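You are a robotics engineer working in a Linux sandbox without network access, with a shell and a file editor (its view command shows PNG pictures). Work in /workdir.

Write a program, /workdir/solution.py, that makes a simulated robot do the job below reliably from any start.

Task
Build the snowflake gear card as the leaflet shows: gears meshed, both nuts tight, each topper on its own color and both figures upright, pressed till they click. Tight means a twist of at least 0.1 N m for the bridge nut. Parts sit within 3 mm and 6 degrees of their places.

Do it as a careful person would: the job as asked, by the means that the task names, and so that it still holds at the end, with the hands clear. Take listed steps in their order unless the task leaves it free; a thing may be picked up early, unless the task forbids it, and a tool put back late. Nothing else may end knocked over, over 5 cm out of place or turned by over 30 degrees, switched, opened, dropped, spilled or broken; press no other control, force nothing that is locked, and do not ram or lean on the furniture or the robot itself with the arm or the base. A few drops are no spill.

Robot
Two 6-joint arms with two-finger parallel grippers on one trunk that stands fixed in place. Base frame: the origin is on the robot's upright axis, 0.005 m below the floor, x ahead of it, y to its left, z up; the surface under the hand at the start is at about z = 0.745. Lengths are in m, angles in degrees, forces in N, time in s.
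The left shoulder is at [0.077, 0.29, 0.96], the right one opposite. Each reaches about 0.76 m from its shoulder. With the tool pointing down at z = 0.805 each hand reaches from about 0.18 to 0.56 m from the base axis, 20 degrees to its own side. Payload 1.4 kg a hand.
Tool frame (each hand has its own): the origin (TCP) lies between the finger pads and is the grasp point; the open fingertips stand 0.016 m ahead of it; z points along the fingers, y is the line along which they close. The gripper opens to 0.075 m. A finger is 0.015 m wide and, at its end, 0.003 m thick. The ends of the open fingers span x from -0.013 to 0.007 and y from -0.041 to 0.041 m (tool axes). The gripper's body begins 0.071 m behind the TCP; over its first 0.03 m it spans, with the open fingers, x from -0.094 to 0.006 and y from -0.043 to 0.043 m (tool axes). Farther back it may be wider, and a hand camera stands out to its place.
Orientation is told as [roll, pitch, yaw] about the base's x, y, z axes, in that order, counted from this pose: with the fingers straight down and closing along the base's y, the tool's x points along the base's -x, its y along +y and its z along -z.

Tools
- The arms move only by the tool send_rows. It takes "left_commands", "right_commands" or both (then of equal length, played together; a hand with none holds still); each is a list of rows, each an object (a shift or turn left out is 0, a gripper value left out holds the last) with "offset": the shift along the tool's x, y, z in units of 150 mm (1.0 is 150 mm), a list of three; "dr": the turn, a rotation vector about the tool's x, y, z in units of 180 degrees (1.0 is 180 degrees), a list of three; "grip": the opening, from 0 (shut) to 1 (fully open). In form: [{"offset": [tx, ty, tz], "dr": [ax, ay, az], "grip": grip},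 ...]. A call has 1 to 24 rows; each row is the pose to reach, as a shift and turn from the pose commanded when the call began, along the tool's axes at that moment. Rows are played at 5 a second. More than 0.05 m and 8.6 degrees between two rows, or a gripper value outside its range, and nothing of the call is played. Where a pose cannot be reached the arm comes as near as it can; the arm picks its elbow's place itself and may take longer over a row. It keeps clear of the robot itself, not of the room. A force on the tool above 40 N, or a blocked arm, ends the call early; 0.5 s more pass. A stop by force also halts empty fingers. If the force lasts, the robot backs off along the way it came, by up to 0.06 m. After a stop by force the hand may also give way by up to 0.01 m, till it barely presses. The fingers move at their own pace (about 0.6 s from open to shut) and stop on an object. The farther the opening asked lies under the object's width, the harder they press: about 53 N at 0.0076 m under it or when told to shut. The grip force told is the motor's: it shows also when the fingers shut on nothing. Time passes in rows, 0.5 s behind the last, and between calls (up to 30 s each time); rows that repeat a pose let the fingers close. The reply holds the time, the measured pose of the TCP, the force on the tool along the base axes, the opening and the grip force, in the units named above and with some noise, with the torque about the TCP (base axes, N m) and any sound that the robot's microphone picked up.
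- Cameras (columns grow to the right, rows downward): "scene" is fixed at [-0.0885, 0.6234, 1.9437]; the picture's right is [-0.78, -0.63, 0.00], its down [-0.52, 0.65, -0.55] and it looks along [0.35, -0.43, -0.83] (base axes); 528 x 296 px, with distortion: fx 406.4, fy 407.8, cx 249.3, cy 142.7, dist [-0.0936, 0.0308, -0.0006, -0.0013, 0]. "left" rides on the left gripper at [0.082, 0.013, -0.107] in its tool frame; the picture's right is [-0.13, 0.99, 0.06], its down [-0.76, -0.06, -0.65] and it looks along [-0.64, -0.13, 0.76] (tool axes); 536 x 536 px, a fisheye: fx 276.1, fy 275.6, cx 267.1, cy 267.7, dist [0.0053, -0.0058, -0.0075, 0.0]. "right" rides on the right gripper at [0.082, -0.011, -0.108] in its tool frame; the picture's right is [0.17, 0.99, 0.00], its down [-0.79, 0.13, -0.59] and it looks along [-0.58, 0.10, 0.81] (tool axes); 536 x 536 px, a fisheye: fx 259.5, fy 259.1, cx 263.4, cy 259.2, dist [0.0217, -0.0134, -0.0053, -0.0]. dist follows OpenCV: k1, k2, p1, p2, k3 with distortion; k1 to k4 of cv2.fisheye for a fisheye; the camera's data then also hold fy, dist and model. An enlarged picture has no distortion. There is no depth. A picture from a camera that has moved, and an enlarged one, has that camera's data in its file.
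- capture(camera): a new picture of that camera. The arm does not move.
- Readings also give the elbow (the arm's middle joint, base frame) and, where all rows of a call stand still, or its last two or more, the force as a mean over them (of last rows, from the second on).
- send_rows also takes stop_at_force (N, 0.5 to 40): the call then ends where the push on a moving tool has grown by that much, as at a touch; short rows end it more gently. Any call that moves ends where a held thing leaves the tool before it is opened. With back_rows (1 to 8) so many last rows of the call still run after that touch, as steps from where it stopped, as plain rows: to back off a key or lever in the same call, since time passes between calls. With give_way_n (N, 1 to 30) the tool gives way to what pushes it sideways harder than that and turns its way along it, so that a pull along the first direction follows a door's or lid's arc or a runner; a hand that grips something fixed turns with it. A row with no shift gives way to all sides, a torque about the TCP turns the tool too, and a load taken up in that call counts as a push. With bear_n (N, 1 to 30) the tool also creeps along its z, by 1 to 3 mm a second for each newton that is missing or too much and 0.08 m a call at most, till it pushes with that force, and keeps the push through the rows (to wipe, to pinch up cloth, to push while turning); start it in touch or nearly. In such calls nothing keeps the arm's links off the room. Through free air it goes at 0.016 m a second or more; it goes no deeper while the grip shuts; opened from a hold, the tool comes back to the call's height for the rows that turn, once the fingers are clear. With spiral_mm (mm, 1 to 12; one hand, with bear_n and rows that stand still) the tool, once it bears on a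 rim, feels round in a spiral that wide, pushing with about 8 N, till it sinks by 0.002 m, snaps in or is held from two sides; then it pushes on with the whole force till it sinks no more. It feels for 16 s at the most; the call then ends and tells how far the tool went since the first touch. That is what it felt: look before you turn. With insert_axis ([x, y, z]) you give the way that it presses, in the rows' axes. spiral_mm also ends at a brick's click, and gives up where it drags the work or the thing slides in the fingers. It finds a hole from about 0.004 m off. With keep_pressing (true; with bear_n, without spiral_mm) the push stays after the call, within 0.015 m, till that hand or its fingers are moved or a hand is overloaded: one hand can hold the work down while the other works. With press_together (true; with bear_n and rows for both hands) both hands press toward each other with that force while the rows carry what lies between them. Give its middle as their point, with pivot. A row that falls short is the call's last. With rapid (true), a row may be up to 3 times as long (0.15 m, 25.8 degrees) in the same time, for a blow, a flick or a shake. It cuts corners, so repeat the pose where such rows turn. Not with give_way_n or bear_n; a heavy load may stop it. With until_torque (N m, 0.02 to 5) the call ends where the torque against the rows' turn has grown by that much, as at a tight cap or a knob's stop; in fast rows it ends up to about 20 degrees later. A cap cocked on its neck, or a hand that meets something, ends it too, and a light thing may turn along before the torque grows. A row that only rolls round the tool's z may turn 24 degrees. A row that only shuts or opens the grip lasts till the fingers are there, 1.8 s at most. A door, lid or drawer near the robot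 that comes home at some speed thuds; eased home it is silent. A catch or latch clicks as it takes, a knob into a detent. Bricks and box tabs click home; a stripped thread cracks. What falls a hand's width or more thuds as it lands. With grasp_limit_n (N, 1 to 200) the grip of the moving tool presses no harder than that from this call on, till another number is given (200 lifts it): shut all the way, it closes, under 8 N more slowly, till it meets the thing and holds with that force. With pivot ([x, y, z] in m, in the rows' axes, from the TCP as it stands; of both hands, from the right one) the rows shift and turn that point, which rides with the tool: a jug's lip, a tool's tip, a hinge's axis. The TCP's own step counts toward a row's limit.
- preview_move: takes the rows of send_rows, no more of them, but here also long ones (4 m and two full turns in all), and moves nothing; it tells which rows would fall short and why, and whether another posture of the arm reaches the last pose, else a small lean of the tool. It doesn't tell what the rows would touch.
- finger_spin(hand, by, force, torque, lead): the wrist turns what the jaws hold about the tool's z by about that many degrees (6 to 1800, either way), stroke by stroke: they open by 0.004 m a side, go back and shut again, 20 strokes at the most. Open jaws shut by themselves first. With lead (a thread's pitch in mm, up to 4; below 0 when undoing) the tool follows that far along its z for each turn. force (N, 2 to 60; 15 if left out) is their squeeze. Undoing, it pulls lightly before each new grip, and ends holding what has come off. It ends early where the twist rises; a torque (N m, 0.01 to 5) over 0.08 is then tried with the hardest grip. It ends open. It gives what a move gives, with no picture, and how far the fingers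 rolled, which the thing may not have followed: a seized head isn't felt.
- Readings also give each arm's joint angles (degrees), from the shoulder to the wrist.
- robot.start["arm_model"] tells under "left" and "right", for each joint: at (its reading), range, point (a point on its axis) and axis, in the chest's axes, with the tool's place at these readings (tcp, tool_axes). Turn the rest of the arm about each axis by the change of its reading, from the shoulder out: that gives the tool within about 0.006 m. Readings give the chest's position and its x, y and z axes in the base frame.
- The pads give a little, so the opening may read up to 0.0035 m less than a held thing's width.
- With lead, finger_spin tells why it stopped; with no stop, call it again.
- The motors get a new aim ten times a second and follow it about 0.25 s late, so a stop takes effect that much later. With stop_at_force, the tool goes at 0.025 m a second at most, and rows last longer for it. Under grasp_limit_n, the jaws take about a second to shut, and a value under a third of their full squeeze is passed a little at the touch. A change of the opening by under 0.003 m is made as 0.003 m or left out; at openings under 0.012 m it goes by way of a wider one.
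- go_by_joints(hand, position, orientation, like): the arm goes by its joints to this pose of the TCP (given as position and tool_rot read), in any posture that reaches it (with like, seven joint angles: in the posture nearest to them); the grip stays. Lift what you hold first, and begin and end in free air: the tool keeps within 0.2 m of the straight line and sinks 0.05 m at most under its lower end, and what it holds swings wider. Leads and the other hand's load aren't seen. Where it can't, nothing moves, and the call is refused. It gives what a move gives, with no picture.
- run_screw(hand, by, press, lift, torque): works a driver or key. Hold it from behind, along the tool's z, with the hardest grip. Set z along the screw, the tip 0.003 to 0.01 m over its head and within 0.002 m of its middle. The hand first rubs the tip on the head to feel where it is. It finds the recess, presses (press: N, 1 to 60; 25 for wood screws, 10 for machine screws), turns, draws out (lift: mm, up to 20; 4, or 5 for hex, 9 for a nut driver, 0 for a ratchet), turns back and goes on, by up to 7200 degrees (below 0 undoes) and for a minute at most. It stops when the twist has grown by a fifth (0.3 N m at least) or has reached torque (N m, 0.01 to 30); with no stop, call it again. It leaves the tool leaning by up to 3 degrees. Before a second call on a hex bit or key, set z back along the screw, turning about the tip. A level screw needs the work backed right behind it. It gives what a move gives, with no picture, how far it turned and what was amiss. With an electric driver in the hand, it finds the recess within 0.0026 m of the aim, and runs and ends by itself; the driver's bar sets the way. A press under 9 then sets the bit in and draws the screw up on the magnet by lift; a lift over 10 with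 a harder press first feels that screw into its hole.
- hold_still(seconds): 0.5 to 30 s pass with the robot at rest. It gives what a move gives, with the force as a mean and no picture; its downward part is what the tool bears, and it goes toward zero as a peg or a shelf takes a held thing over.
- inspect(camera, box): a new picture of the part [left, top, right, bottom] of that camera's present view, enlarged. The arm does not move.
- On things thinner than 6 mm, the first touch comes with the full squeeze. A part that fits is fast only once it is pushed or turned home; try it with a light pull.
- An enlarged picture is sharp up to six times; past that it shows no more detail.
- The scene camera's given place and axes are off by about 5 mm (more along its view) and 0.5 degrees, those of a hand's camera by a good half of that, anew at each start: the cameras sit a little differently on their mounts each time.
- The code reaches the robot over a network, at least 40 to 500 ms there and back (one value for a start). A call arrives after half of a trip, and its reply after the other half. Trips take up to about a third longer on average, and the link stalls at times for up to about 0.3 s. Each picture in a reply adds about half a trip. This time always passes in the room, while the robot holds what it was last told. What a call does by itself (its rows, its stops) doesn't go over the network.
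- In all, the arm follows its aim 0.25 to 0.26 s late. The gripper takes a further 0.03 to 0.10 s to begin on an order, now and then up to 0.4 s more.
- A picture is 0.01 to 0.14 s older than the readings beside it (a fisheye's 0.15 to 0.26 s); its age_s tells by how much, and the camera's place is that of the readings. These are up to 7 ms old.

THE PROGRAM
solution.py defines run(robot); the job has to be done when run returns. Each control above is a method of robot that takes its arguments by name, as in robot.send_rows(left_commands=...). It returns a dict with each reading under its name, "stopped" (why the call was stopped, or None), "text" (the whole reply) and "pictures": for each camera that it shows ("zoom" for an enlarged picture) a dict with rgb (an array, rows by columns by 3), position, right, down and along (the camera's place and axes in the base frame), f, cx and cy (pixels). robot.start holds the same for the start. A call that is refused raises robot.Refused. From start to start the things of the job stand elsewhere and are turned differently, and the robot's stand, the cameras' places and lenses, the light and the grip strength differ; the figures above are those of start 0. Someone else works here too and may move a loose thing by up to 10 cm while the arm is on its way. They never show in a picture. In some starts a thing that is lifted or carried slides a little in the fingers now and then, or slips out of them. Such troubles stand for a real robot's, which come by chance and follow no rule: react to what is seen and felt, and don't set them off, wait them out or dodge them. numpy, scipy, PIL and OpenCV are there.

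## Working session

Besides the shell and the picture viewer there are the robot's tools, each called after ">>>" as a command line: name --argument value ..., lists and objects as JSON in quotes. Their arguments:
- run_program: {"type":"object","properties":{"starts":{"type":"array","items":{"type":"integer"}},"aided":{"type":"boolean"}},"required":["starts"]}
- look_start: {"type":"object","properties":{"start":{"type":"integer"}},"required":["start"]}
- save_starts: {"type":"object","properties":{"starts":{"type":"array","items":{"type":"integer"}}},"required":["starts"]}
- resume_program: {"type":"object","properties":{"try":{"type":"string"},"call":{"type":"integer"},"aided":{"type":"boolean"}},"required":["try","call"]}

Start 0 reads:
time_s: 0.0
left_position: [0.3108, 0.1171, 0.9655]
left_tool_rot: [-0.5, 0.2, -0.2]
left_wrist_force: [0.3, 1.0, -0.3]
left_torque: [-0.02, -0.03, -0.02]
left_gripper_width: 0.075
left_grip_force: 0.1
left_joint angles: [31.6, 16.4, 0.0, 89.1, 74.4, 89.5, 31.4]
left_elbow: [0.1402, 0.2509, 1.2132]
right_position: [0.2564, -0.4723, 0.9681]
right_tool_rot: [-1.0, 0.3, -0.1]
right_wrist_force: [-0.7, -0.1, 0.3]
right_torque: [-0.02, 0.01, 0.01]
right_gripper_width: 0.075
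right_grip_force: 0.1
right_joint angles: [-35.2, 4.9, 0.0, 102.2, 72.5, 90.9, -35.0]
right_elbow: [0.095, -0.324, 1.223]
chest position: [0.0001, -0.0, 0.96]
chest axes: [[1.0, 0.0002, 0.0], [-0.0002, 1.0, 0.0], [0.0, 0.0, 1.0]]
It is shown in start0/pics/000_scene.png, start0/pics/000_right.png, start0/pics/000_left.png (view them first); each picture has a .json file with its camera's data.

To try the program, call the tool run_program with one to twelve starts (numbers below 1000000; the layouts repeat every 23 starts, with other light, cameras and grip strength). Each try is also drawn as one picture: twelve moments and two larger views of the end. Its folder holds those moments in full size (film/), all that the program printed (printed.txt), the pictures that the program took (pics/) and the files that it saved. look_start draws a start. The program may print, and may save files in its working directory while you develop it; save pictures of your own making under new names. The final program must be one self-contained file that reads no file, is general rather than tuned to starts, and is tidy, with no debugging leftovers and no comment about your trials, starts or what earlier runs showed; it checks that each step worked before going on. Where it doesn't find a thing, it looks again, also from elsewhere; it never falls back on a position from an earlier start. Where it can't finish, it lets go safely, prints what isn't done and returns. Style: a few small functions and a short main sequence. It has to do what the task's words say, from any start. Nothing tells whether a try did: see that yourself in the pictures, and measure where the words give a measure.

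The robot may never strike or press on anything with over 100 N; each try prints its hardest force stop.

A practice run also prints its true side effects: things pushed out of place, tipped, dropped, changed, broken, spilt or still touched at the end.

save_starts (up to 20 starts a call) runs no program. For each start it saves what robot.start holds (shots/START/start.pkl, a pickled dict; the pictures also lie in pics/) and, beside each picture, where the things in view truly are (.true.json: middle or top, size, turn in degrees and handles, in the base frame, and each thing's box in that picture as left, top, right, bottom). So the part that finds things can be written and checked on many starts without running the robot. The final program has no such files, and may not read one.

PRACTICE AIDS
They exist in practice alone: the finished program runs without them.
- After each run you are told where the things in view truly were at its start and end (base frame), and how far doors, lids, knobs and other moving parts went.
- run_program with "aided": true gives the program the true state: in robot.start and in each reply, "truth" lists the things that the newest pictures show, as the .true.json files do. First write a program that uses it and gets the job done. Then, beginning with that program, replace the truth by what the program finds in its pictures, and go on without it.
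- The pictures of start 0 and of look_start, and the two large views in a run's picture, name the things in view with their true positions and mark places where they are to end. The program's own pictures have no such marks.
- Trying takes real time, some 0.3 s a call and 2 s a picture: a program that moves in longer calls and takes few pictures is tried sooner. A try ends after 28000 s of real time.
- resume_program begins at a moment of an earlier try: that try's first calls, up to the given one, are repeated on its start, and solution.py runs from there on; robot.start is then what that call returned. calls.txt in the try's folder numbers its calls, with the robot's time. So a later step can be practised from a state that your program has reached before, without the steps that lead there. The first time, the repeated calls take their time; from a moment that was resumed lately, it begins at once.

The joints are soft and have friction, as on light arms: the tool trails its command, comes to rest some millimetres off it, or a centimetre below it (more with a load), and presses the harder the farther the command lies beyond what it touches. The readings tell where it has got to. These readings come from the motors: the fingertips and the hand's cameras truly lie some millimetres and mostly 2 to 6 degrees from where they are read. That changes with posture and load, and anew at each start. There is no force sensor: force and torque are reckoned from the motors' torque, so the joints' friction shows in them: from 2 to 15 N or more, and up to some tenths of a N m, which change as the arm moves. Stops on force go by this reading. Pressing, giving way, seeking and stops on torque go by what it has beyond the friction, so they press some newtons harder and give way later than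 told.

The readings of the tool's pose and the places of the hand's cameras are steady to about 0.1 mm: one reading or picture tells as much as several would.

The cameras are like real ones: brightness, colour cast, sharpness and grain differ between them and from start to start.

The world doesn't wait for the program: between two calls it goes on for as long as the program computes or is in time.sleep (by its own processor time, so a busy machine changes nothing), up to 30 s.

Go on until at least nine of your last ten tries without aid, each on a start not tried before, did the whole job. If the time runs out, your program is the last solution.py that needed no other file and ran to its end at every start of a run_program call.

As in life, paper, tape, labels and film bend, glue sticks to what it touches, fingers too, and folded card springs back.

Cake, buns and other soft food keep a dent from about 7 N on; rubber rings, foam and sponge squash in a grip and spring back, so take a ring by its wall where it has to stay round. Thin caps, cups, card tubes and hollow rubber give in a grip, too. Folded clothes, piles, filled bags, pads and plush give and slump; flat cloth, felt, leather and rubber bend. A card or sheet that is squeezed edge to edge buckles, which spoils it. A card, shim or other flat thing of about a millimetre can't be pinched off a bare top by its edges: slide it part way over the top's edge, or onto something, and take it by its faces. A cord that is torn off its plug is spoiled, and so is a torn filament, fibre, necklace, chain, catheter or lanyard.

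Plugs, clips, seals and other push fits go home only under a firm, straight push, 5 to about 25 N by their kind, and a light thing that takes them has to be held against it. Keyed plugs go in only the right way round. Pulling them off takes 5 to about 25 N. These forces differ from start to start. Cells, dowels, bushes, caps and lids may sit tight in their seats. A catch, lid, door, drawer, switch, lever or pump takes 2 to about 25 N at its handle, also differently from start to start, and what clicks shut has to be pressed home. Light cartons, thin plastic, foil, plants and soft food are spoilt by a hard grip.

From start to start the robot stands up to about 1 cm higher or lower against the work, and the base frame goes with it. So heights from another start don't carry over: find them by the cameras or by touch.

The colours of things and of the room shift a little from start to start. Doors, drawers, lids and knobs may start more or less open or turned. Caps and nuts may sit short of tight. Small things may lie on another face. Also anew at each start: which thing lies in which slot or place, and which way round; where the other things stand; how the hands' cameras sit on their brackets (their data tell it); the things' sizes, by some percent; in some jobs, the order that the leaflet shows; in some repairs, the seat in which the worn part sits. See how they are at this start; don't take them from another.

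```bash
cd /workdir; ls -laR . | head -50; nproc; free -g; python3 -V; for f in start0/pics/*.json; do echo $f; cat $f; echo; done
```

```text
.:
total 16
drwxr-xr-x  4 agent agent 4096 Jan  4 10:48 .
drwxr-xr-x 22 root  root  4096 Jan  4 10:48 ..
drwxr-xr-x  2 agent agent 4096 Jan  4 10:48 pics
drwxr-xr-x  3 agent agent 4096 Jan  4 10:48 start0

./pics:
total 8
drwxr-xr-x 2 agent agent 4096 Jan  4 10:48 .
drwxr-xr-x 4 agent agent 4096 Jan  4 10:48 ..

./start0:
total 12
drwxr-xr-x 3 agent agent 4096 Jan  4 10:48 .
drwxr-xr-x 4 agent agent 4096 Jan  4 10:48 ..
drwxr-xr-x 2 agent agent 4096 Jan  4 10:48 pics

./start0/pics:
total 1032
drwxr-xr-x 2 agent agent   4096 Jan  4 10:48 .
drwxr-xr-x 3 agent agent   4096 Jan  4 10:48 ..
-rw-r--r-- 1 agent agent    272 Jan  1  1970 000_left.json
-rw-r--r-- 1 agent agent 409165 Jan  1  1970 000_left.png
-rw-r--r-- 1 agent agent    273 Jan  1  1970 000_right.json
-rw-r--r-- 1 agent agent 350383 Jan  1  1970 000_right.png
-rw-r--r-- 1 agent agent    280 Jan  1  1970 000_scene.json
-rw-r--r-- 1 agent agent 270439 Jan  1  1970 000_scene.png
2
               total        used        free      shared  buff/cache   available
Mem:               3           0           3           0           0           3
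Swap:              0           0           0
Python 3.13.15
start0/pics/000_left.json
{"position": [0.2304, 0.1307, 1.073], "right": [0.1341, 0.9885, -0.0697], "down": [0.7628, -0.058, 0.6441], "along": [0.6326, -0.1395, -0.7618], "f": 276.1, "cx": 267.1, "cy": 267.7, "fy": 275.6, "dist": [0.0053, -0.0058, -0.0075, 0.0], "model": "fisheye", "age_s": 0.211}
start0/pics/000_right.json
{"position": [0.1758, -0.4797, 1.0764], "right": [-0.1651, 0.9862, -0.0132], "down": [0.7976, 0.1414, 0.5863], "along": [0.5802, 0.0863, -0.81], "f": 259.5, "cx": 263.4, "cy": 259.2, "fy": 259.1, "dist": [0.0217, -0.0134, -0.0053, -0.0], "model": "fisheye", "age_s": 0.227}
start0/pics/000_scene.json
{"position": [-0.0885, 0.6234, 1.9437], "right": [-0.7799, -0.6258, 0.0], "down": [-0.5218, 0.6503, -0.5521], "along": [0.3455, -0.4306, -0.8338], "f": 406.4, "cx": 249.3, "cy": 142.7, "fy": 407.8, "dist": [-0.0936, 0.0308, -0.0006, -0.0013, 0], "model": "radial", "age_s": 0.127}
```

View /workdir/start0/pics/000_scene.png

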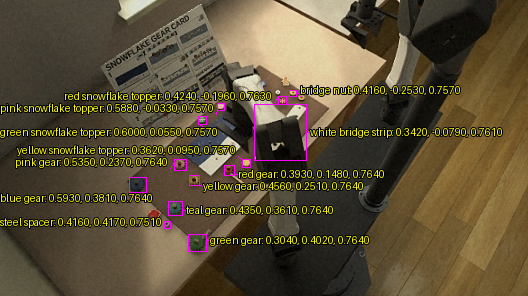

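View /workdir/start0/pics/000_right.png

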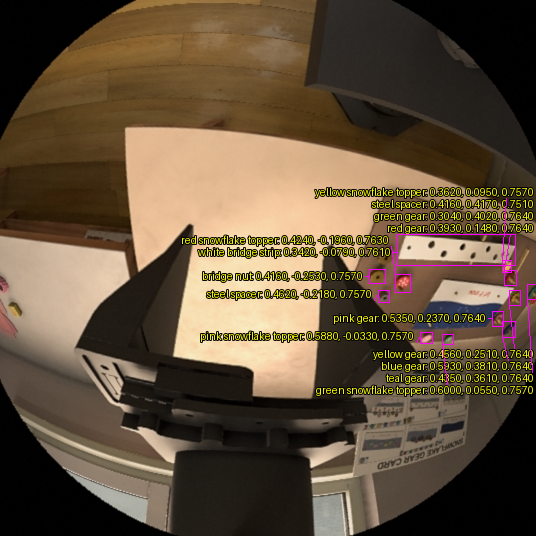

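View /workdir/start0/pics/000_left.png

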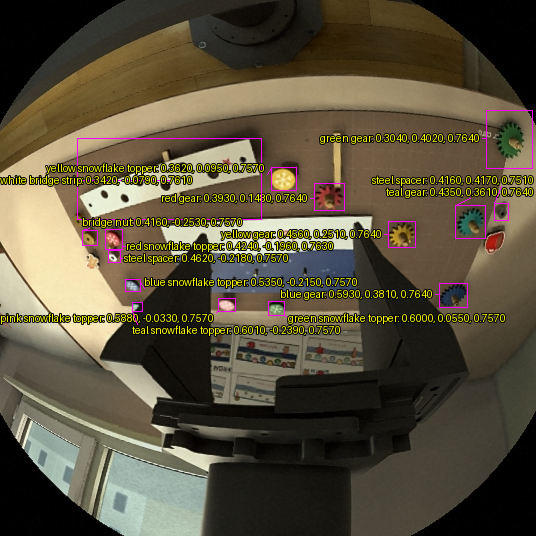

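>>> save_starts --starts '[0,1,2,3,4,5,6,7]'

```text
shots/0: start.pkl, pics/000_scene.true.json, pics/000_right.true.json, pics/000_left.true.json
shots/1: start.pkl, pics/000_scene.true.json, pics/000_right.true.json, pics/000_left.true.json
shots/2: start.pkl, pics/000_scene.true.json, pics/000_right.true.json, pics/000_left.true.json
shots/3: start.pkl, pics/000_scene.true.json, pics/000_right.true.json, pics/000_left.true.json
shots/4: start.pkl, pics/000_scene.true.json, pics/000_right.true.json, pics/000_left.true.json
shots/5: start.pkl, pics/000_scene.true.json, pics/000_right.true.json, pics/000_left.true.json
shots/6: start.pkl, pics/000_scene.true.json, pics/000_right.true.json, pics/000_left.true.json
shots/7: start.pkl, pics/000_scene.true.json, pics/000_right.true.json, pics/000_left.true.json
```

>>> look_start --start 0

```text
time_s: 0.0
left_position: [0.3108, 0.1171, 0.9655]
left_tool_rot: [-0.5, 0.2, -0.2]
left_wrist_force: [0.3, 1.0, -0.3]
left_torque: [-0.02, -0.03, -0.02]
left_gripper_width: 0.075
left_grip_force: 0.1
left_joint angles: [31.6, 16.4, 0.0, 89.1, 74.4, 89.5, 31.4]
left_elbow: [0.1402, 0.2509, 1.2132]
right_position: [0.2564, -0.4723, 0.9681]
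right_tool_rot: [-1.0, 0.3, -0.1]
right_wrist_force: [-0.7, -0.1, 0.3]
right_torque: [-0.02, 0.01, 0.01]
right_gripper_width: 0.075
right_grip_force: 0.1
right_joint angles: [-35.2, 4.9, 0.0, 102.2, 72.5, 90.9, -35.0]
right_elbow: [0.095, -0.324, 1.223]
chest position: [0.0001, -0.0, 0.96]
chest axes: [[1.0, 0.0002, 0.0], [-0.0002, 1.0, 0.0], [0.0, 0.0, 1.0]]
pictures: runs/002_start0/pics/000_scene.png, runs/002_start0/pics/000_right.png, runs/002_start0/pics/000_left.png
```

```bash
cd /workdir; ls -R shots/0; cat shots/0/pics/000_left.true.json; echo; cat shots/0/pics/000_scene.true.json; echo; python3 -c "
import pickle
d=pickle.load(open('shots/0/start.pkl','rb'))
for k,v in d.items():
    if k=='pictures':
        for c,p in v.items():
            print(c,{a:(b if a!='rgb' else b.shape) for a,b in p.items()})
    else: print(k,v)
"; pip list 2>/dev/null
```

```text
shots/0:
pics
start.pkl

shots/0/pics:
000_left.json
000_left.png
000_left.true.json
000_right.json
000_right.png
000_right.true.json
000_scene.json
000_scene.png
000_scene.true.json
{"time_s": 0.0, "things": [{"name": "red gear", "centre": [0.393, 0.148, 0.764], "size": [0.035, 0.035, 0.026], "yaw": 86.0, "tilt": 0, "foot_top_z": [0.751, 0.777], "box": [314, 183, 344, 210]}, {"name": "green gear", "centre": [0.304, 0.402, 0.764], "size": [0.051, 0.052, 0.026], "yaw": 102.0, "tilt": 0, "foot_top_z": [0.751, 0.777], "box": [486, 110, 532, 168]}, {"name": "yellow gear", "centre": [0.456, 0.251, 0.764], "size": [0.038, 0.038, 0.026], "yaw": 113.0, "tilt": 0, "foot_top_z": [0.751, 0.777], "box": [388, 221, 415, 247]}, {"name": "blue gear", "centre": [0.593, 0.381, 0.764], "size": [0.054, 0.054, 0.026], "yaw": 57.0, "tilt": 0, "foot_top_z": [0.751, 0.777], "box": [439, 283, 467, 307]}, {"name": "pink gear",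 "centre": [0.535, 0.237, 0.764], "size": [0.04, 0.041, 0.026], "yaw": 17.0, "tilt": 0, "foot_top_z": [0.751, 0.777]}, {"name": "teal gear", "centre": [0.435, 0.361, 0.764], "size": [0.046, 0.046, 0.026], "yaw": -36.0, "tilt": 0, "foot_top_z": [0.751, 0.777], "box": [455, 205, 485, 238]}, {"name": "steel spacer", "centre": [0.416, 0.417, 0.751], "size": [0.017, 0.017, 0.013], "yaw": -76.0, "tilt": 0, "foot_top_z": [0.745, 0.758], "box": [494, 203, 508, 220]}, {"name": "steel spacer", "centre": [0.462, -0.218, 0.757], "size": [0.017, 0.017, 0.013], "yaw": -163.0, "tilt": 0, "foot_top_z": [0.751, 0.763], "box": [108, 250, 120, 262]}, {"name": "white bridge strip", "centre": [0.342, -0.079, 0.761], "size": [0.296, 0.044, 0.004], "yaw": -84.0, "tilt": 3, "foot_top_z": [0.751, 0.77], "box": [77, 138, 261, 219]}, {"name": "red snowflake topper", "centre": [0.424, -0.196, 0.763], "size": [0.029, 0.029, 0.024], "yaw": -26.0, "tilt": 0, "foot_top_z": [0.751, 0.774], "box": [105, 229, 122, 249]}, {"name": "green snowflake topper", "centre": [0.6, 0.055, 0.757], "size": [0.029, 0.029, 0.012], "yaw": -173.0, "tilt": 0, "foot_top_z": [0.751, 0.763], "box": [268, 301, 284, 315]}, {"name": "yellow snowflake topper", "centre": [0.362, 0.095, 0.757], "size": [0.029, 0.029, 0.012], "yaw": -108.0, "tilt": 0, "foot_top_z": [0.751, 0.763], "box": [271, 167, 296, 190]}, {"name": "blue snowflake topper", "centre": [0.535, -0.215, 0.757], "size": [0.029, 0.029, 0.012], "yaw": 169.0, "tilt": 0, "foot_top_z": [0.751, 0.763], "box": [125, 279, 140, 291]}, {"name": "pink snowflake topper", "centre": [0.588, -0.033, 0.757], "size": [0.029, 0.029, 0.012], "yaw": 84.0, "tilt": 0, "foot_top_z": [0.751, 0.763], "box": [218, 298, 235, 311]}, {"name": "teal snowflake topper", "centre": [0.601, -0.239, 0.757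], "size": [0.029, 0.029, 0.012], "yaw": -85.0, "tilt": 0, "foot_top_z": [0.751, 0.763], "box": [132, 302, 142, 311]}, {"name": "bridge nut", "centre": [0.416, -0.253, 0.757], "size": [0.025, 0.025, 0.013], "yaw": -5.0, "tilt": 0, "foot_top_z": [0.751, 0.763], "box": [82, 230, 97, 245]}]}
{"time_s": 0.0, "things": [{"name": "red gear", "centre": [0.393, 0.148, 0.764], "size": [0.035, 0.035, 0.026], "yaw": 86.0, "tilt": 0, "foot_top_z": [0.751, 0.777], "box": [224, 165, 234, 175]}, {"name": "green gear", "centre": [0.304, 0.402, 0.764], "size": [0.051, 0.052, 0.026], "yaw": 102.0, "tilt": 0, "foot_top_z": [0.751, 0.777], "box": [188, 234, 206, 251]}, {"name": "yellow gear", "centre": [0.456, 0.251, 0.764], "size": [0.038, 0.038, 0.026], "yaw": 113.0, "tilt": 0, "foot_top_z": [0.751, 0.777], "box": [189, 175, 199, 185]}, {"name": "blue gear", "centre": [0.593, 0.381, 0.764], "size": [0.054, 0.054, 0.026], "yaw": 57.0, "tilt": 0, "foot_top_z": [0.751, 0.777], "box": [129, 177, 146, 192]}, {"name": "pink gear", "centre": [0.535, 0.237, 0.764], "size": [0.04, 0.041, 0.026], "yaw": 17.0, "tilt": 0, "foot_top_z": [0.751, 0.777], "box": [174, 159, 186, 170]}, {"name": "teal gear", "centre": [0.435, 0.361, 0.764], "size": [0.046, 0.046, 0.026], "yaw": -36.0, "tilt": 0, "foot_top_z": [0.751, 0.777], "box": [168, 201, 182, 215]}, {"name": "steel spacer", "centre": [0.416, 0.417, 0.751], "size": [0.017, 0.017, 0.013], "yaw": -76.0, "tilt": 0, "foot_top_z": [0.745, 0.758], "box": [164, 221, 170, 228]}, {"name": "steel spacer", "centre": [0.462, -0.218, 0.757], "size": [0.017, 0.017, 0.013], "yaw": -163.0, "tilt": 0, "foot_top_z": [0.751, 0.763]}, {"name": "white bridge strip", "centre": [0.342, -0.079, 0.761], "size": [0.296, 0.044, 0.004], "yaw": -84.0, "tilt": 3, "foot_top_z": [0.751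, 0.77], "box": [254, 104, 306, 160]}, {"name": "red snowflake topper", "centre": [0.424, -0.196, 0.763], "size": [0.029, 0.029, 0.024], "yaw": -26.0, "tilt": 0, "foot_top_z": [0.751, 0.774], "box": [278, 96, 286, 104]}, {"name": "green snowflake topper", "centre": [0.6, 0.055, 0.757], "size": [0.029, 0.029, 0.012], "yaw": -173.0, "tilt": 0, "foot_top_z": [0.751, 0.763], "box": [198, 116, 206, 124]}, {"name": "yellow snowflake topper", "centre": [0.362, 0.095, 0.757], "size": [0.029, 0.029, 0.012], "yaw": -108.0, "tilt": 0, "foot_top_z": [0.751, 0.763], "box": [242, 159, 250, 167]}, {"name": "blue snowflake topper", "centre": [0.535, -0.215, 0.757], "size": [0.029, 0.029, 0.012], "yaw": 169.0, "tilt": 0, "foot_top_z": [0.751, 0.763]}, {"name": "pink snowflake topper", "centre": [0.588, -0.033, 0.757], "size": [0.029, 0.029, 0.012], "yaw": 84.0, "tilt": 0, "foot_top_z": [0.751, 0.763], "box": [217, 103, 224, 110]}, {"name": "teal snowflake topper", "centre": [0.601, -0.239, 0.757], "size": [0.029, 0.029, 0.012], "yaw": -85.0, "tilt": 0, "foot_top_z": [0.751, 0.763]}, {"name": "bridge nut", "centre": [0.416, -0.253, 0.757], "size": [0.025, 0.025, 0.013], "yaw": -5.0, "tilt": 0, "foot_top_z": [0.751, 0.763], "box": [289, 90, 296, 96]}]}
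stopped None
text time_s: 0.0
left_position: [0.3108, 0.1171, 0.9655]
left_tool_rot: [-0.5, 0.2, -0.2]
left_wrist_force: [0.3, 1.0, -0.3]
left_torque: [-0.02, -0.03, -0.02]
left_gripper_width: 0.075
left_grip_force: 0.1
left_joint angles: [31.6, 16.4, 0.0, 89.1, 74.4, 89.5, 31.4]
left_elbow: [0.1402, 0.2509, 1.2132]
right_position: [0.2564, -0.4723, 0.9681]
right_tool_rot: [-1.0, 0.3, -0.1]
right_wrist_force: [-0.7, -0.1, 0.3]
right_torque: [-0.02, 0.01, 0.01]
right_gripper_width: 0.075
right_grip_force: 0.1
right_joint angles: [-35.2, 4.9, 0.0, 102.2, 72.5, 90.9, -35.0]
right_elbow: [0.095, -0.324, 1.223]
chest position: [0.0001, -0.0, 0.96]
chest axes: [[1.0, 0.0002, 0.0], [-0.0002, 1.0, 0.0], [0.0, 0.0, 1.0]]
time_s 0.0
left_position [0.3108, 0.1171, 0.9655]
left_tool_rot [-0.5, 0.2, -0.2]
left_wrist_force [0.3, 1.0, -0.3]
left_torque [-0.02, -0.03, -0.02]
left_gripper_width 0.075
left_grip_force 0.1
left_joint angles [31.6, 16.4, 0.0, 89.1, 74.4, 89.5, 31.4]
left_elbow [0.1402, 0.2509, 1.2132]
right_position [0.2564, -0.4723, 0.9681]
right_tool_rot [-1.0, 0.3, -0.1]
right_wrist_force [-0.7, -0.1, 0.3]
right_torque [-0.02, 0.01, 0.01]
right_gripper_width 0.075
right_grip_force 0.1
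right_joint angles [-35.2, 4.9, 0.0, 102.2, 72.5, 90.9, -35.0]
right_elbow [0.095, -0.324, 1.223]
chest position [0.0001, -0.0, 0.96]
chest axes [[1.0, 0.0002, 0.0], [-0.0002, 1.0, 0.0], [0.0, 0.0, 1.0]]
scene {'position': array([-0.0885,  0.6234,  1.9437]), 'right': array([-0.7799, -0.6258,  0.    ]), 'down': array([-0.5218,  0.6503, -0.5521]), 'along': array([ 0.3455, -0.4306, -0.8338]), 'f': 406.4, 'cx': 249.3, 'cy': 142.7, 'fy': 407.8, 'dist': array([-0.0936,  0.0308, -0.0006, -0.0013,  0.    ]), 'model': 'radial', 'age_s': 0.127, 'rgb': (296, 528, 3)}
right {'position': array([ 0.1758, -0.4797,  1.0764]), 'right': array([-0.1651,  0.9862, -0.0132]), 'down': array([0.7976, 0.1414, 0.5863]), 'along': array([ 0.5802,  0.0863, -0.81  ]), 'f': 259.5, 'cx': 263.4, 'cy': 259.2, 'fy': 259.1, 'dist': array([ 0.0217, -0.0134, -0.0053, -0.    ]), 'model': 'fisheye', 'age_s': 0.227, 'rgb': (536, 536, 3)}
left {'position': array([0.2304, 0.1307, 1.073 ]), 'right': array([ 0.1341,  0.9885, -0.0697]), 'down': array([ 0.7628, -0.058 ,  0.6441]), 'along': array([ 0.6326, -0.1395, -0.7618]), 'f': 276.1, 'cx': 267.1, 'cy': 267.7, 'fy': 275.6, 'dist': array([ 0.0053, -0.0058, -0.0075,  0.    ]), 'model': 'fisheye', 'age_s': 0.211, 'rgb': (536, 536, 3)}
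arm_model {'left': {'at': [31.59, 16.39, 0.0, 89.11, 74.4, 89.47, 31.35], 'range': [[-148.0, 173.0], [-88.0, 118.0], [0.0, 0.0], [2.0, 175.0], [-88.0, 88.0], [2.0, 178.0], [-118.0, 118.0]], 'point': [[0.06, 0.3, -0.0409], [0.077, 0.2895, 0.0], [0.077, 0.2895, 0.0], [0.1405, 0.2505, 0.2533], [0.3552, 0.1184, 0.2456], [0.389, 0.0977, 0.1717], [0.3553, 0.1181, 0.1363]], 'axis': [[0.0, 0.0, -1.0], [0.5238, 0.8519, 0.0], [0.0, 0.0, 0.0], [0.5238, 0.8519, 0.0], [0.5238, 0.8519, 0.0], [0.8519, -0.5238, 0.0019], [0.0032, 0.0088, 1.0]], 'slides': [False, False, False, False, False, False, False], 'tcp': [0.3108, 0.1171, 0.0055], 'tool_axes': [[-1.0, 0.0041, 0.0032], [0.0041, 1.0, -0.0088], [-0.0032, -0.0088, -1.0]]}, 'right': {'at': [-35.17, 4.91, 0.0, 102.23, 72.51, 90.94, -35.05], 'range': [[-148.0, 173.0], [-88.0, 118.0], [0.0, 0.0], [2.0, 175.0], [-88.0, 88.0], [2.0, 178.0], [-118.0, 118.0]], 'point': [[0.06, -0.3, -0.0409], [0.0764, -0.3115, 0.0], [0.0764, -0.3115, 0.0], [0.0948, -0.3245, 0.263], [0.3007, -0.4695, 0.2482], [0.3333, -0.4926, 0.1744], [0.3009, -0.4704, 0.1389]], 'axis': [[0.0, 0.0, 1.0], [0.576, 0.8175, 0.0], [0.0, 0.0, 0.0], [0.576, 0.8175, 0.0], [0.576, 0.8175, 0.0], [-0.8175, 0.5759, -0.0061], [-0.0044, -0.0169, -0.9998]], 'slides': [False, False, False, False, False, False, False], 'tcp': [0.2563, -0.4725, 0.0081], 'tool_axes': [[-1.0, 0.0022, 0.0044], [0.0021, 0.9999, -0.0169], [-0.0044, -0.0169, -0.9998]]}}
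```

```bash
cd /workdir; cat > solution.py <<'EOF'
def run(robot):
    for cam, box in [("scene",[90,0,240,130]),("scene",[100,10,170,80]),("scene",[150,0,220,70]),("scene",[110,50,180,120]),("scene",[160,40,230,110]),("scene",[120,130,240,260]),("scene",[170,90,250,180]),("scene",[230,50,320,140]),("left",[200,300,380,420]),("left",[190,190,400,320]),("right",[340,380,520,480]),("right",[400,260,520,350])]:
        r = robot.inspect(camera=cam, box=box)
        p = r["pictures"]["zoom"]
        print(r["text"], {k:(v if k!='rgb' else v.shape) for k,v in p.items()})
EOF
```

```text
(no output)
```

>>> run_program --starts '[0]' --aided true

```text
start 0: the program ran to its end; ended at 1 s after 12 calls; force stops 0; side effects: none; picture: runs/003_start0/film.png
truly, at the start (base frame, m): red gear middle [0.393, 0.148, 0.764], turned 86.0 degrees; green gear middle [0.304, 0.402, 0.764], turned 102.0 degrees; yellow gear middle [0.456, 0.251, 0.764], turned 113.0 degrees; blue gear middle [0.593, 0.381, 0.764], turned 57.0 degrees; pink gear middle [0.535, 0.237, 0.764], turned 17.0 degrees; teal gear middle [0.435, 0.361, 0.764], turned -36.0 degrees; steel spacer middle [0.416, 0.417, 0.751], turned -76.0 degrees; steel spacer middle [0.462, -0.218, 0.757], turned -163.0 degrees; white bridge strip middle [0.342, -0.079, 0.761], turned -84.0 degrees; red snowflake topper middle [0.424, -0.196, 0.763], turned -26.0 degrees; green snowflake topper middle [0.6, 0.055, 0.757], turned -173.0 degrees; yellow snowflake topper middle [0.362, 0.095, 0.757], turned -108.0 degrees; blue snowflake topper middle [0.535, -0.215, 0.757], turned 169.0 degrees; pink snowflake topper middle [0.588, -0.033, 0.757], turned 84.0 degrees; teal snowflake topper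 middle [0.601, -0.239, 0.757], turned -85.0 degrees; bridge nut middle [0.416, -0.253, 0.757], turned -5.0 degrees
truly, at the end (base frame, m): red gear middle [0.393, 0.148, 0.764], turned 86.0 degrees; green gear middle [0.304, 0.402, 0.764], turned 102.0 degrees; yellow gear middle [0.456, 0.251, 0.764], turned 113.0 degrees; blue gear middle [0.593, 0.381, 0.764], turned 57.0 degrees; pink gear middle [0.535, 0.237, 0.764], turned 17.0 degrees; teal gear middle [0.435, 0.361, 0.764], turned -36.0 degrees; steel spacer middle [0.416, 0.417, 0.751], turned -76.0 degrees; steel spacer middle [0.462, -0.218, 0.757], turned -163.0 degrees; white bridge strip middle [0.342, -0.079, 0.761], turned -84.0 degrees; red snowflake topper middle [0.424, -0.196, 0.763], turned -26.0 degrees; green snowflake topper middle [0.6, 0.055, 0.757], turned -173.0 degrees; yellow snowflake topper middle [0.362, 0.095, 0.757], turned -108.0 degrees; blue snowflake topper middle [0.535, -0.215, 0.757], turned 169.0 degrees; pink snowflake topper middle [0.588, -0.033, 0.757], turned 84.0 degrees; teal snowflake topper middle [0.601, -0.239, 0.757], turned -85.0 degrees; bridge nut middle [0.416, -0.253, 0.757], turned -5.0 degrees
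96.7, 'cx': 703.8, 'cy': 390.9, 'age_s': 0.126, 'rgb': (296, 528, 3)}
4.19 times; it has an f, cx and cy of its own {'position': array([-0.0885,  0.6234,  1.9437]), 'right': array([-0.7799, -0.6258,  0.    ]), 'down': array([-0.5218,  0.6503, -0.5521]), 'along': array([ 0.3455, -0.4306, -0.8338]), 'f': 1703.2, 'cx': 493.3, 'cy': 432.8, 'age_s': 0.115, 'rgb': (296, 528, 3)}
2.25 times; it has an f, cx and cy of its own {'position': array([-0.0885,  0.6234,  1.9437]), 'right': array([-0.7799, -0.6258,  0.    ]), 'down': array([-0.5218,  0.6503, -0.5521]), 'along': array([ 0.3455, -0.4306, -0.8338]), 'f': 914.5, 'cx': 422.1, 'cy': 28.6, 'age_s': 0.095, 'rgb': (296, 528, 3)}
3.29 times; it has an f, cx and cy of its own {'position': array([-0.0885,  0.6234,  1.9437]), 'right': array([-0.7799, -0.6258,  0.    ]), 'down': array([-0.5218,  0.6503, -0.5521]), 'along': array([ 0.3455, -0.4306, -0.8338]), 'f': 1335.8, 'cx': 393.6, 'cy': 173.4, 'age_s': 0.108, 'rgb': (296, 528, 3)}
3.28 times; it has an f, cx and cy of its own {'position': array([-0.0885,  0.6234,  1.9437]), 'right': array([-0.7799, -0.6258,  0.    ]), 'down': array([-0.5218,  0.6503, -0.5521]), 'along': array([ 0.3455, -0.4306, -0.8338]), 'f': 1331.8, 'cx': 178.7, 'cy': 305.0, 'age_s': 0.121, 'rgb': (296, 528, 3)}
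2.54 times; it has an f, cx and cy of its own {'position': array([0.2305, 0.1307, 1.073 ]), 'right': array([ 0.1338,  0.9886, -0.0699]), 'down': array([ 0.7628, -0.0576,  0.644 ]), 'along': array([ 0.6325, -0.1395, -0.7618]), 'f': 700.6, 'cx': 194.0, 'cy': -4.4, 'age_s': 0.219, 'rgb': (536, 536, 3)}
2.33 times; it has an f, cx and cy of its own {'position': array([0.2305, 0.1307, 1.073 ]), 'right': array([ 0.1338,  0.9886, -0.0699]), 'down': array([ 0.7628, -0.0576,  0.644 ]), 'along': array([ 0.6325, -0.1395, -0.7618]), 'f': 644.0, 'cx': 189.6, 'cy': 302.0, 'age_s': 0.199, 'rgb': (536, 536, 3)}
1.14 times; it has an f, cx and cy of its own {'position': array([ 0.1759, -0.4797,  1.0764]), 'right': array([-0.1653,  0.9862, -0.0137]), 'down': array([0.7975, 0.1418, 0.5863]), 'along': array([ 0.5802,  0.086 , -0.8099]), 'f': 294.9, 'cx': -96.7, 'cy': -96.7, 'age_s': 0.228, 'rgb': (536, 536, 3)}
1.95 times; it has an f, cx and cy of its own {'position': array([ 0.1759, -0.4797,  1.0764]), 'right': array([-0.1653,  0.9862, -0.0137]), 'down': array([0.7975, 0.1418, 0.5863]), 'along': array([ 0.5802,  0.086 , -0.8099]), 'f': 506.1, 'cx': -292.5, 'cy': 120.2, 'age_s': 0.227, 'rgb': (536, 536, 3)}
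```

```bash
cd /workdir; ls -R runs/003_start0; cat runs/003_start0/calls.txt; mkdir -p tools; cat > tools/mont.py <<'EOF'
import sys
from PIL import Image, ImageDraw
def mont(files, out, cols=3, scale=1.0):
    ims=[Image.open(f).convert('RGB') for f in files]
    ims=[i.resize((int(i.width*scale),int(i.height*scale)),Image.LANCZOS) for i in ims]
    w=max(i.width for i in ims); h=max(i.height for i in ims)
    rows=(len(ims)+cols-1)//cols
    M=Image.new('RGB',(w*cols,h*rows))
    for k,i in enumerate(ims):
        M.paste(i,((k%cols)*w,(k//cols)*h))
        ImageDraw.Draw(M).text(((k%cols)*w+2,(k//cols)*h+2),'/'.join(files[k].split('/')[-3:]).replace('pics/',''),fill=(0,255,0))
    M.save(out)
if __name__=='__main__':
    mont(sys.argv[4:],sys.argv[1],int(sys.argv[2]),float(sys.argv[3]))
EOF
python3 tools/mont.py /tmp/m.png 2 1.5 $(ls runs/003_start0/pics/*zoom*.png | head -8); python3 tools/mont.py /tmp/m2.png 2 1.3 $(ls runs/003_start0/pics/*zoom*.png | tail -4)
```

```text
runs/003_start0:
calls.txt
film
film.png
pics
printed.txt
solution.py

runs/003_start0/film:
00_0s.png
01_0s.png
02_0s.png
03_0s.png
04_0s.png
05_0s.png
06_1s.png
07_1s.png
08_1s.png
09_1s.png
10_1s.png
11_1s.png

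runs/003_start0/pics:
000_left.json
000_left.png
000_right.json
000_right.png
000_scene.json
000_scene.png
001_zoom.json
001_zoom.png
002_zoom.json
002_zoom.png
003_zoom.json
003_zoom.png
004_zoom.json
004_zoom.png
005_zoom.json
005_zoom.png
006_zoom.json
006_zoom.png
007_zoom.json
007_zoom.png
008_zoom.json
008_zoom.png
009_zoom.json
009_zoom.png
010_zoom.json
010_zoom.png
011_zoom.json
011_zoom.png
012_zoom.json
012_zoom.png
1 0.1 s inspect
2 0.1 s inspect
3 0.2 s inspect
4 0.3 s inspect
5 0.4 s inspect
6 0.5 s inspect
7 0.6 s inspect
8 0.6 s inspect
9 0.7 s inspect
10 0.8 s inspect
11 0.9 s inspect
12 1.0 s inspect
```

View /tmp/m.png

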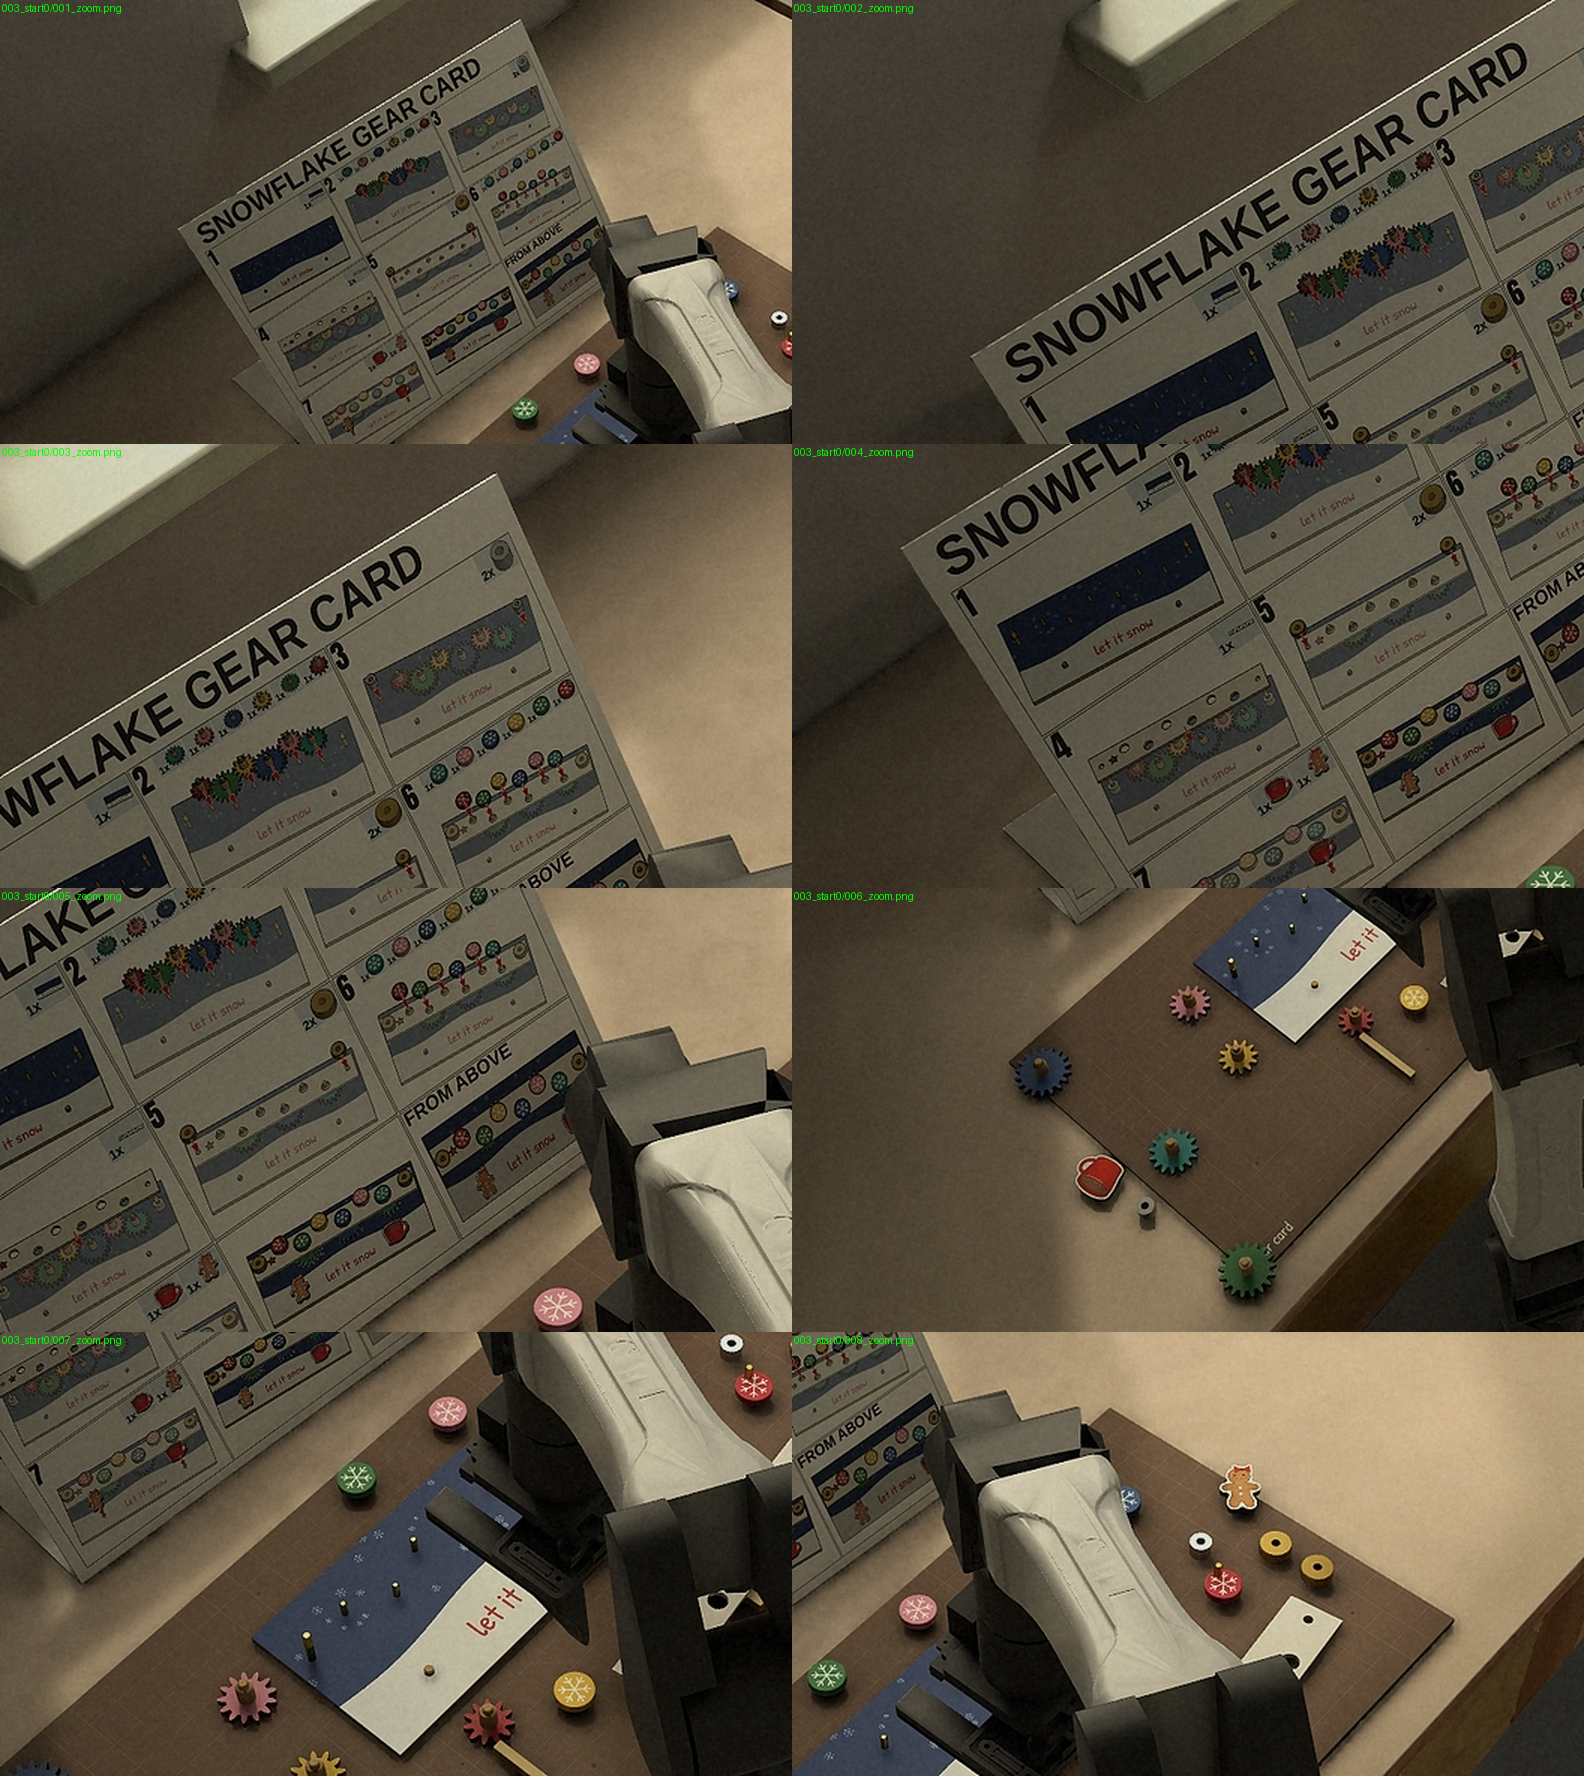

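View /tmp/m2.png

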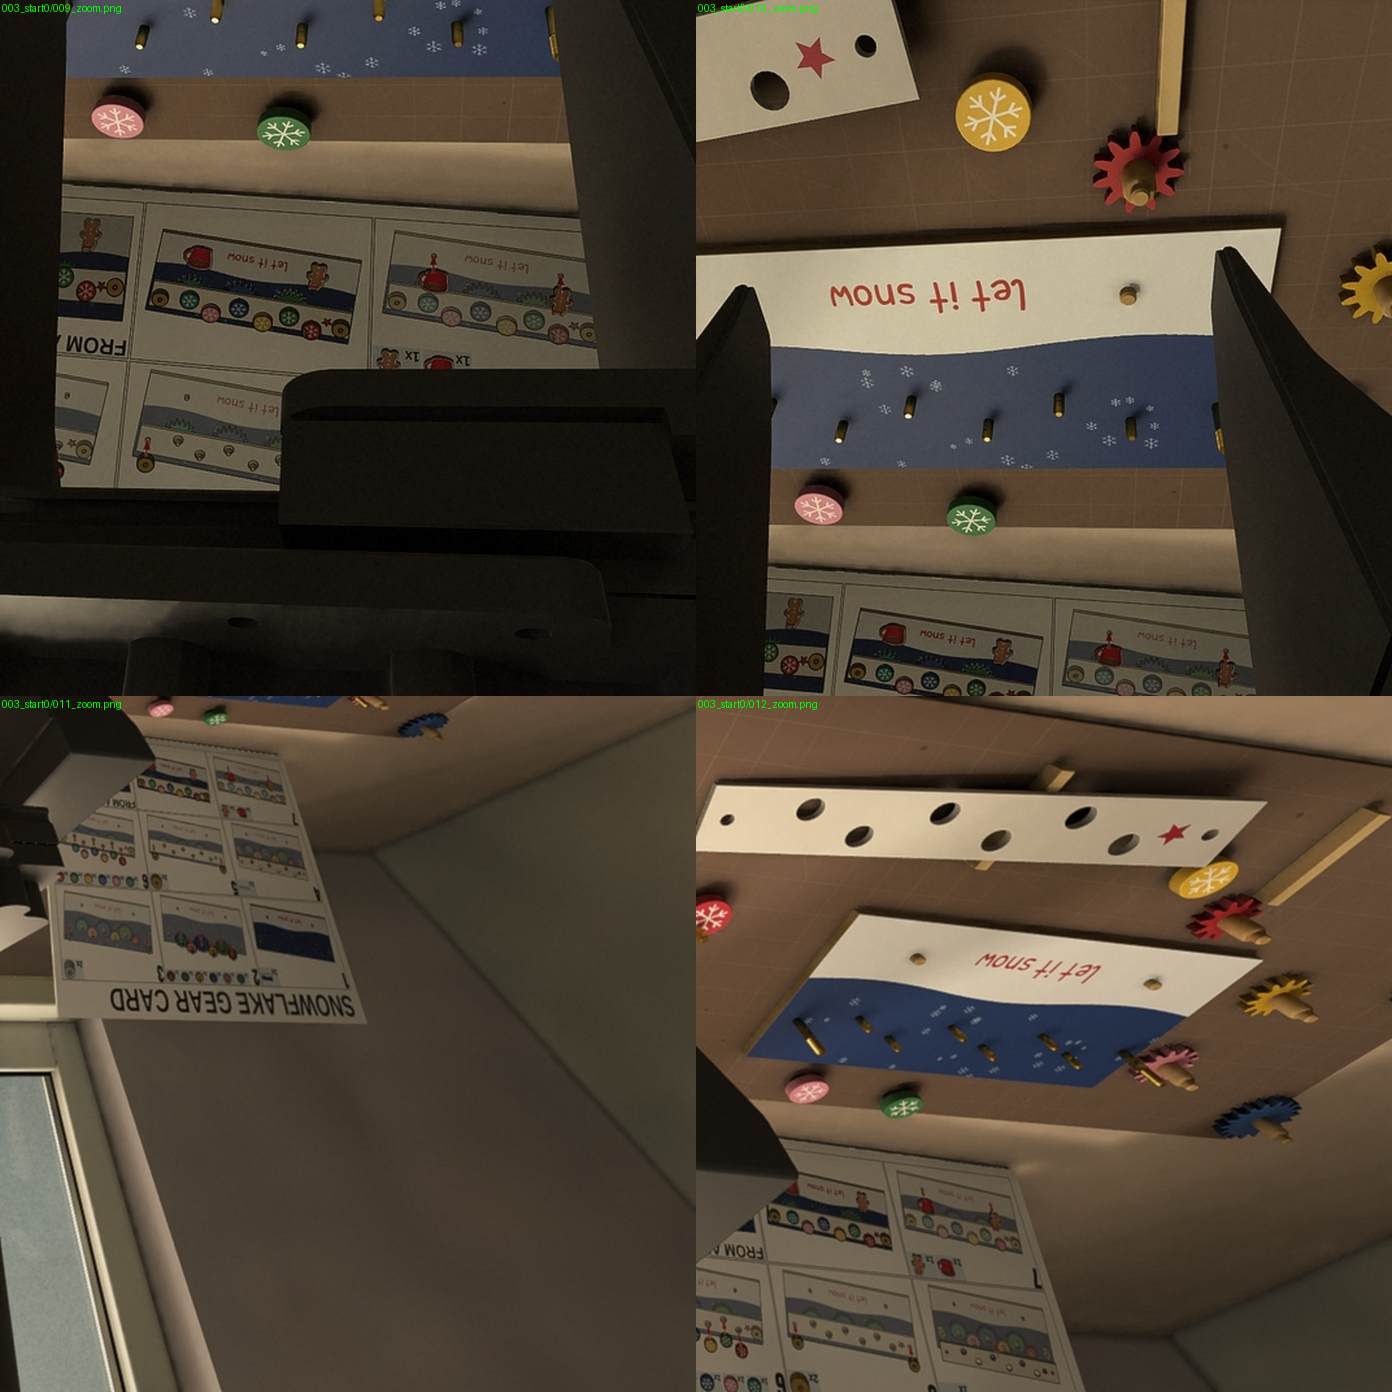

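View /workdir/runs/003_start0/film.png

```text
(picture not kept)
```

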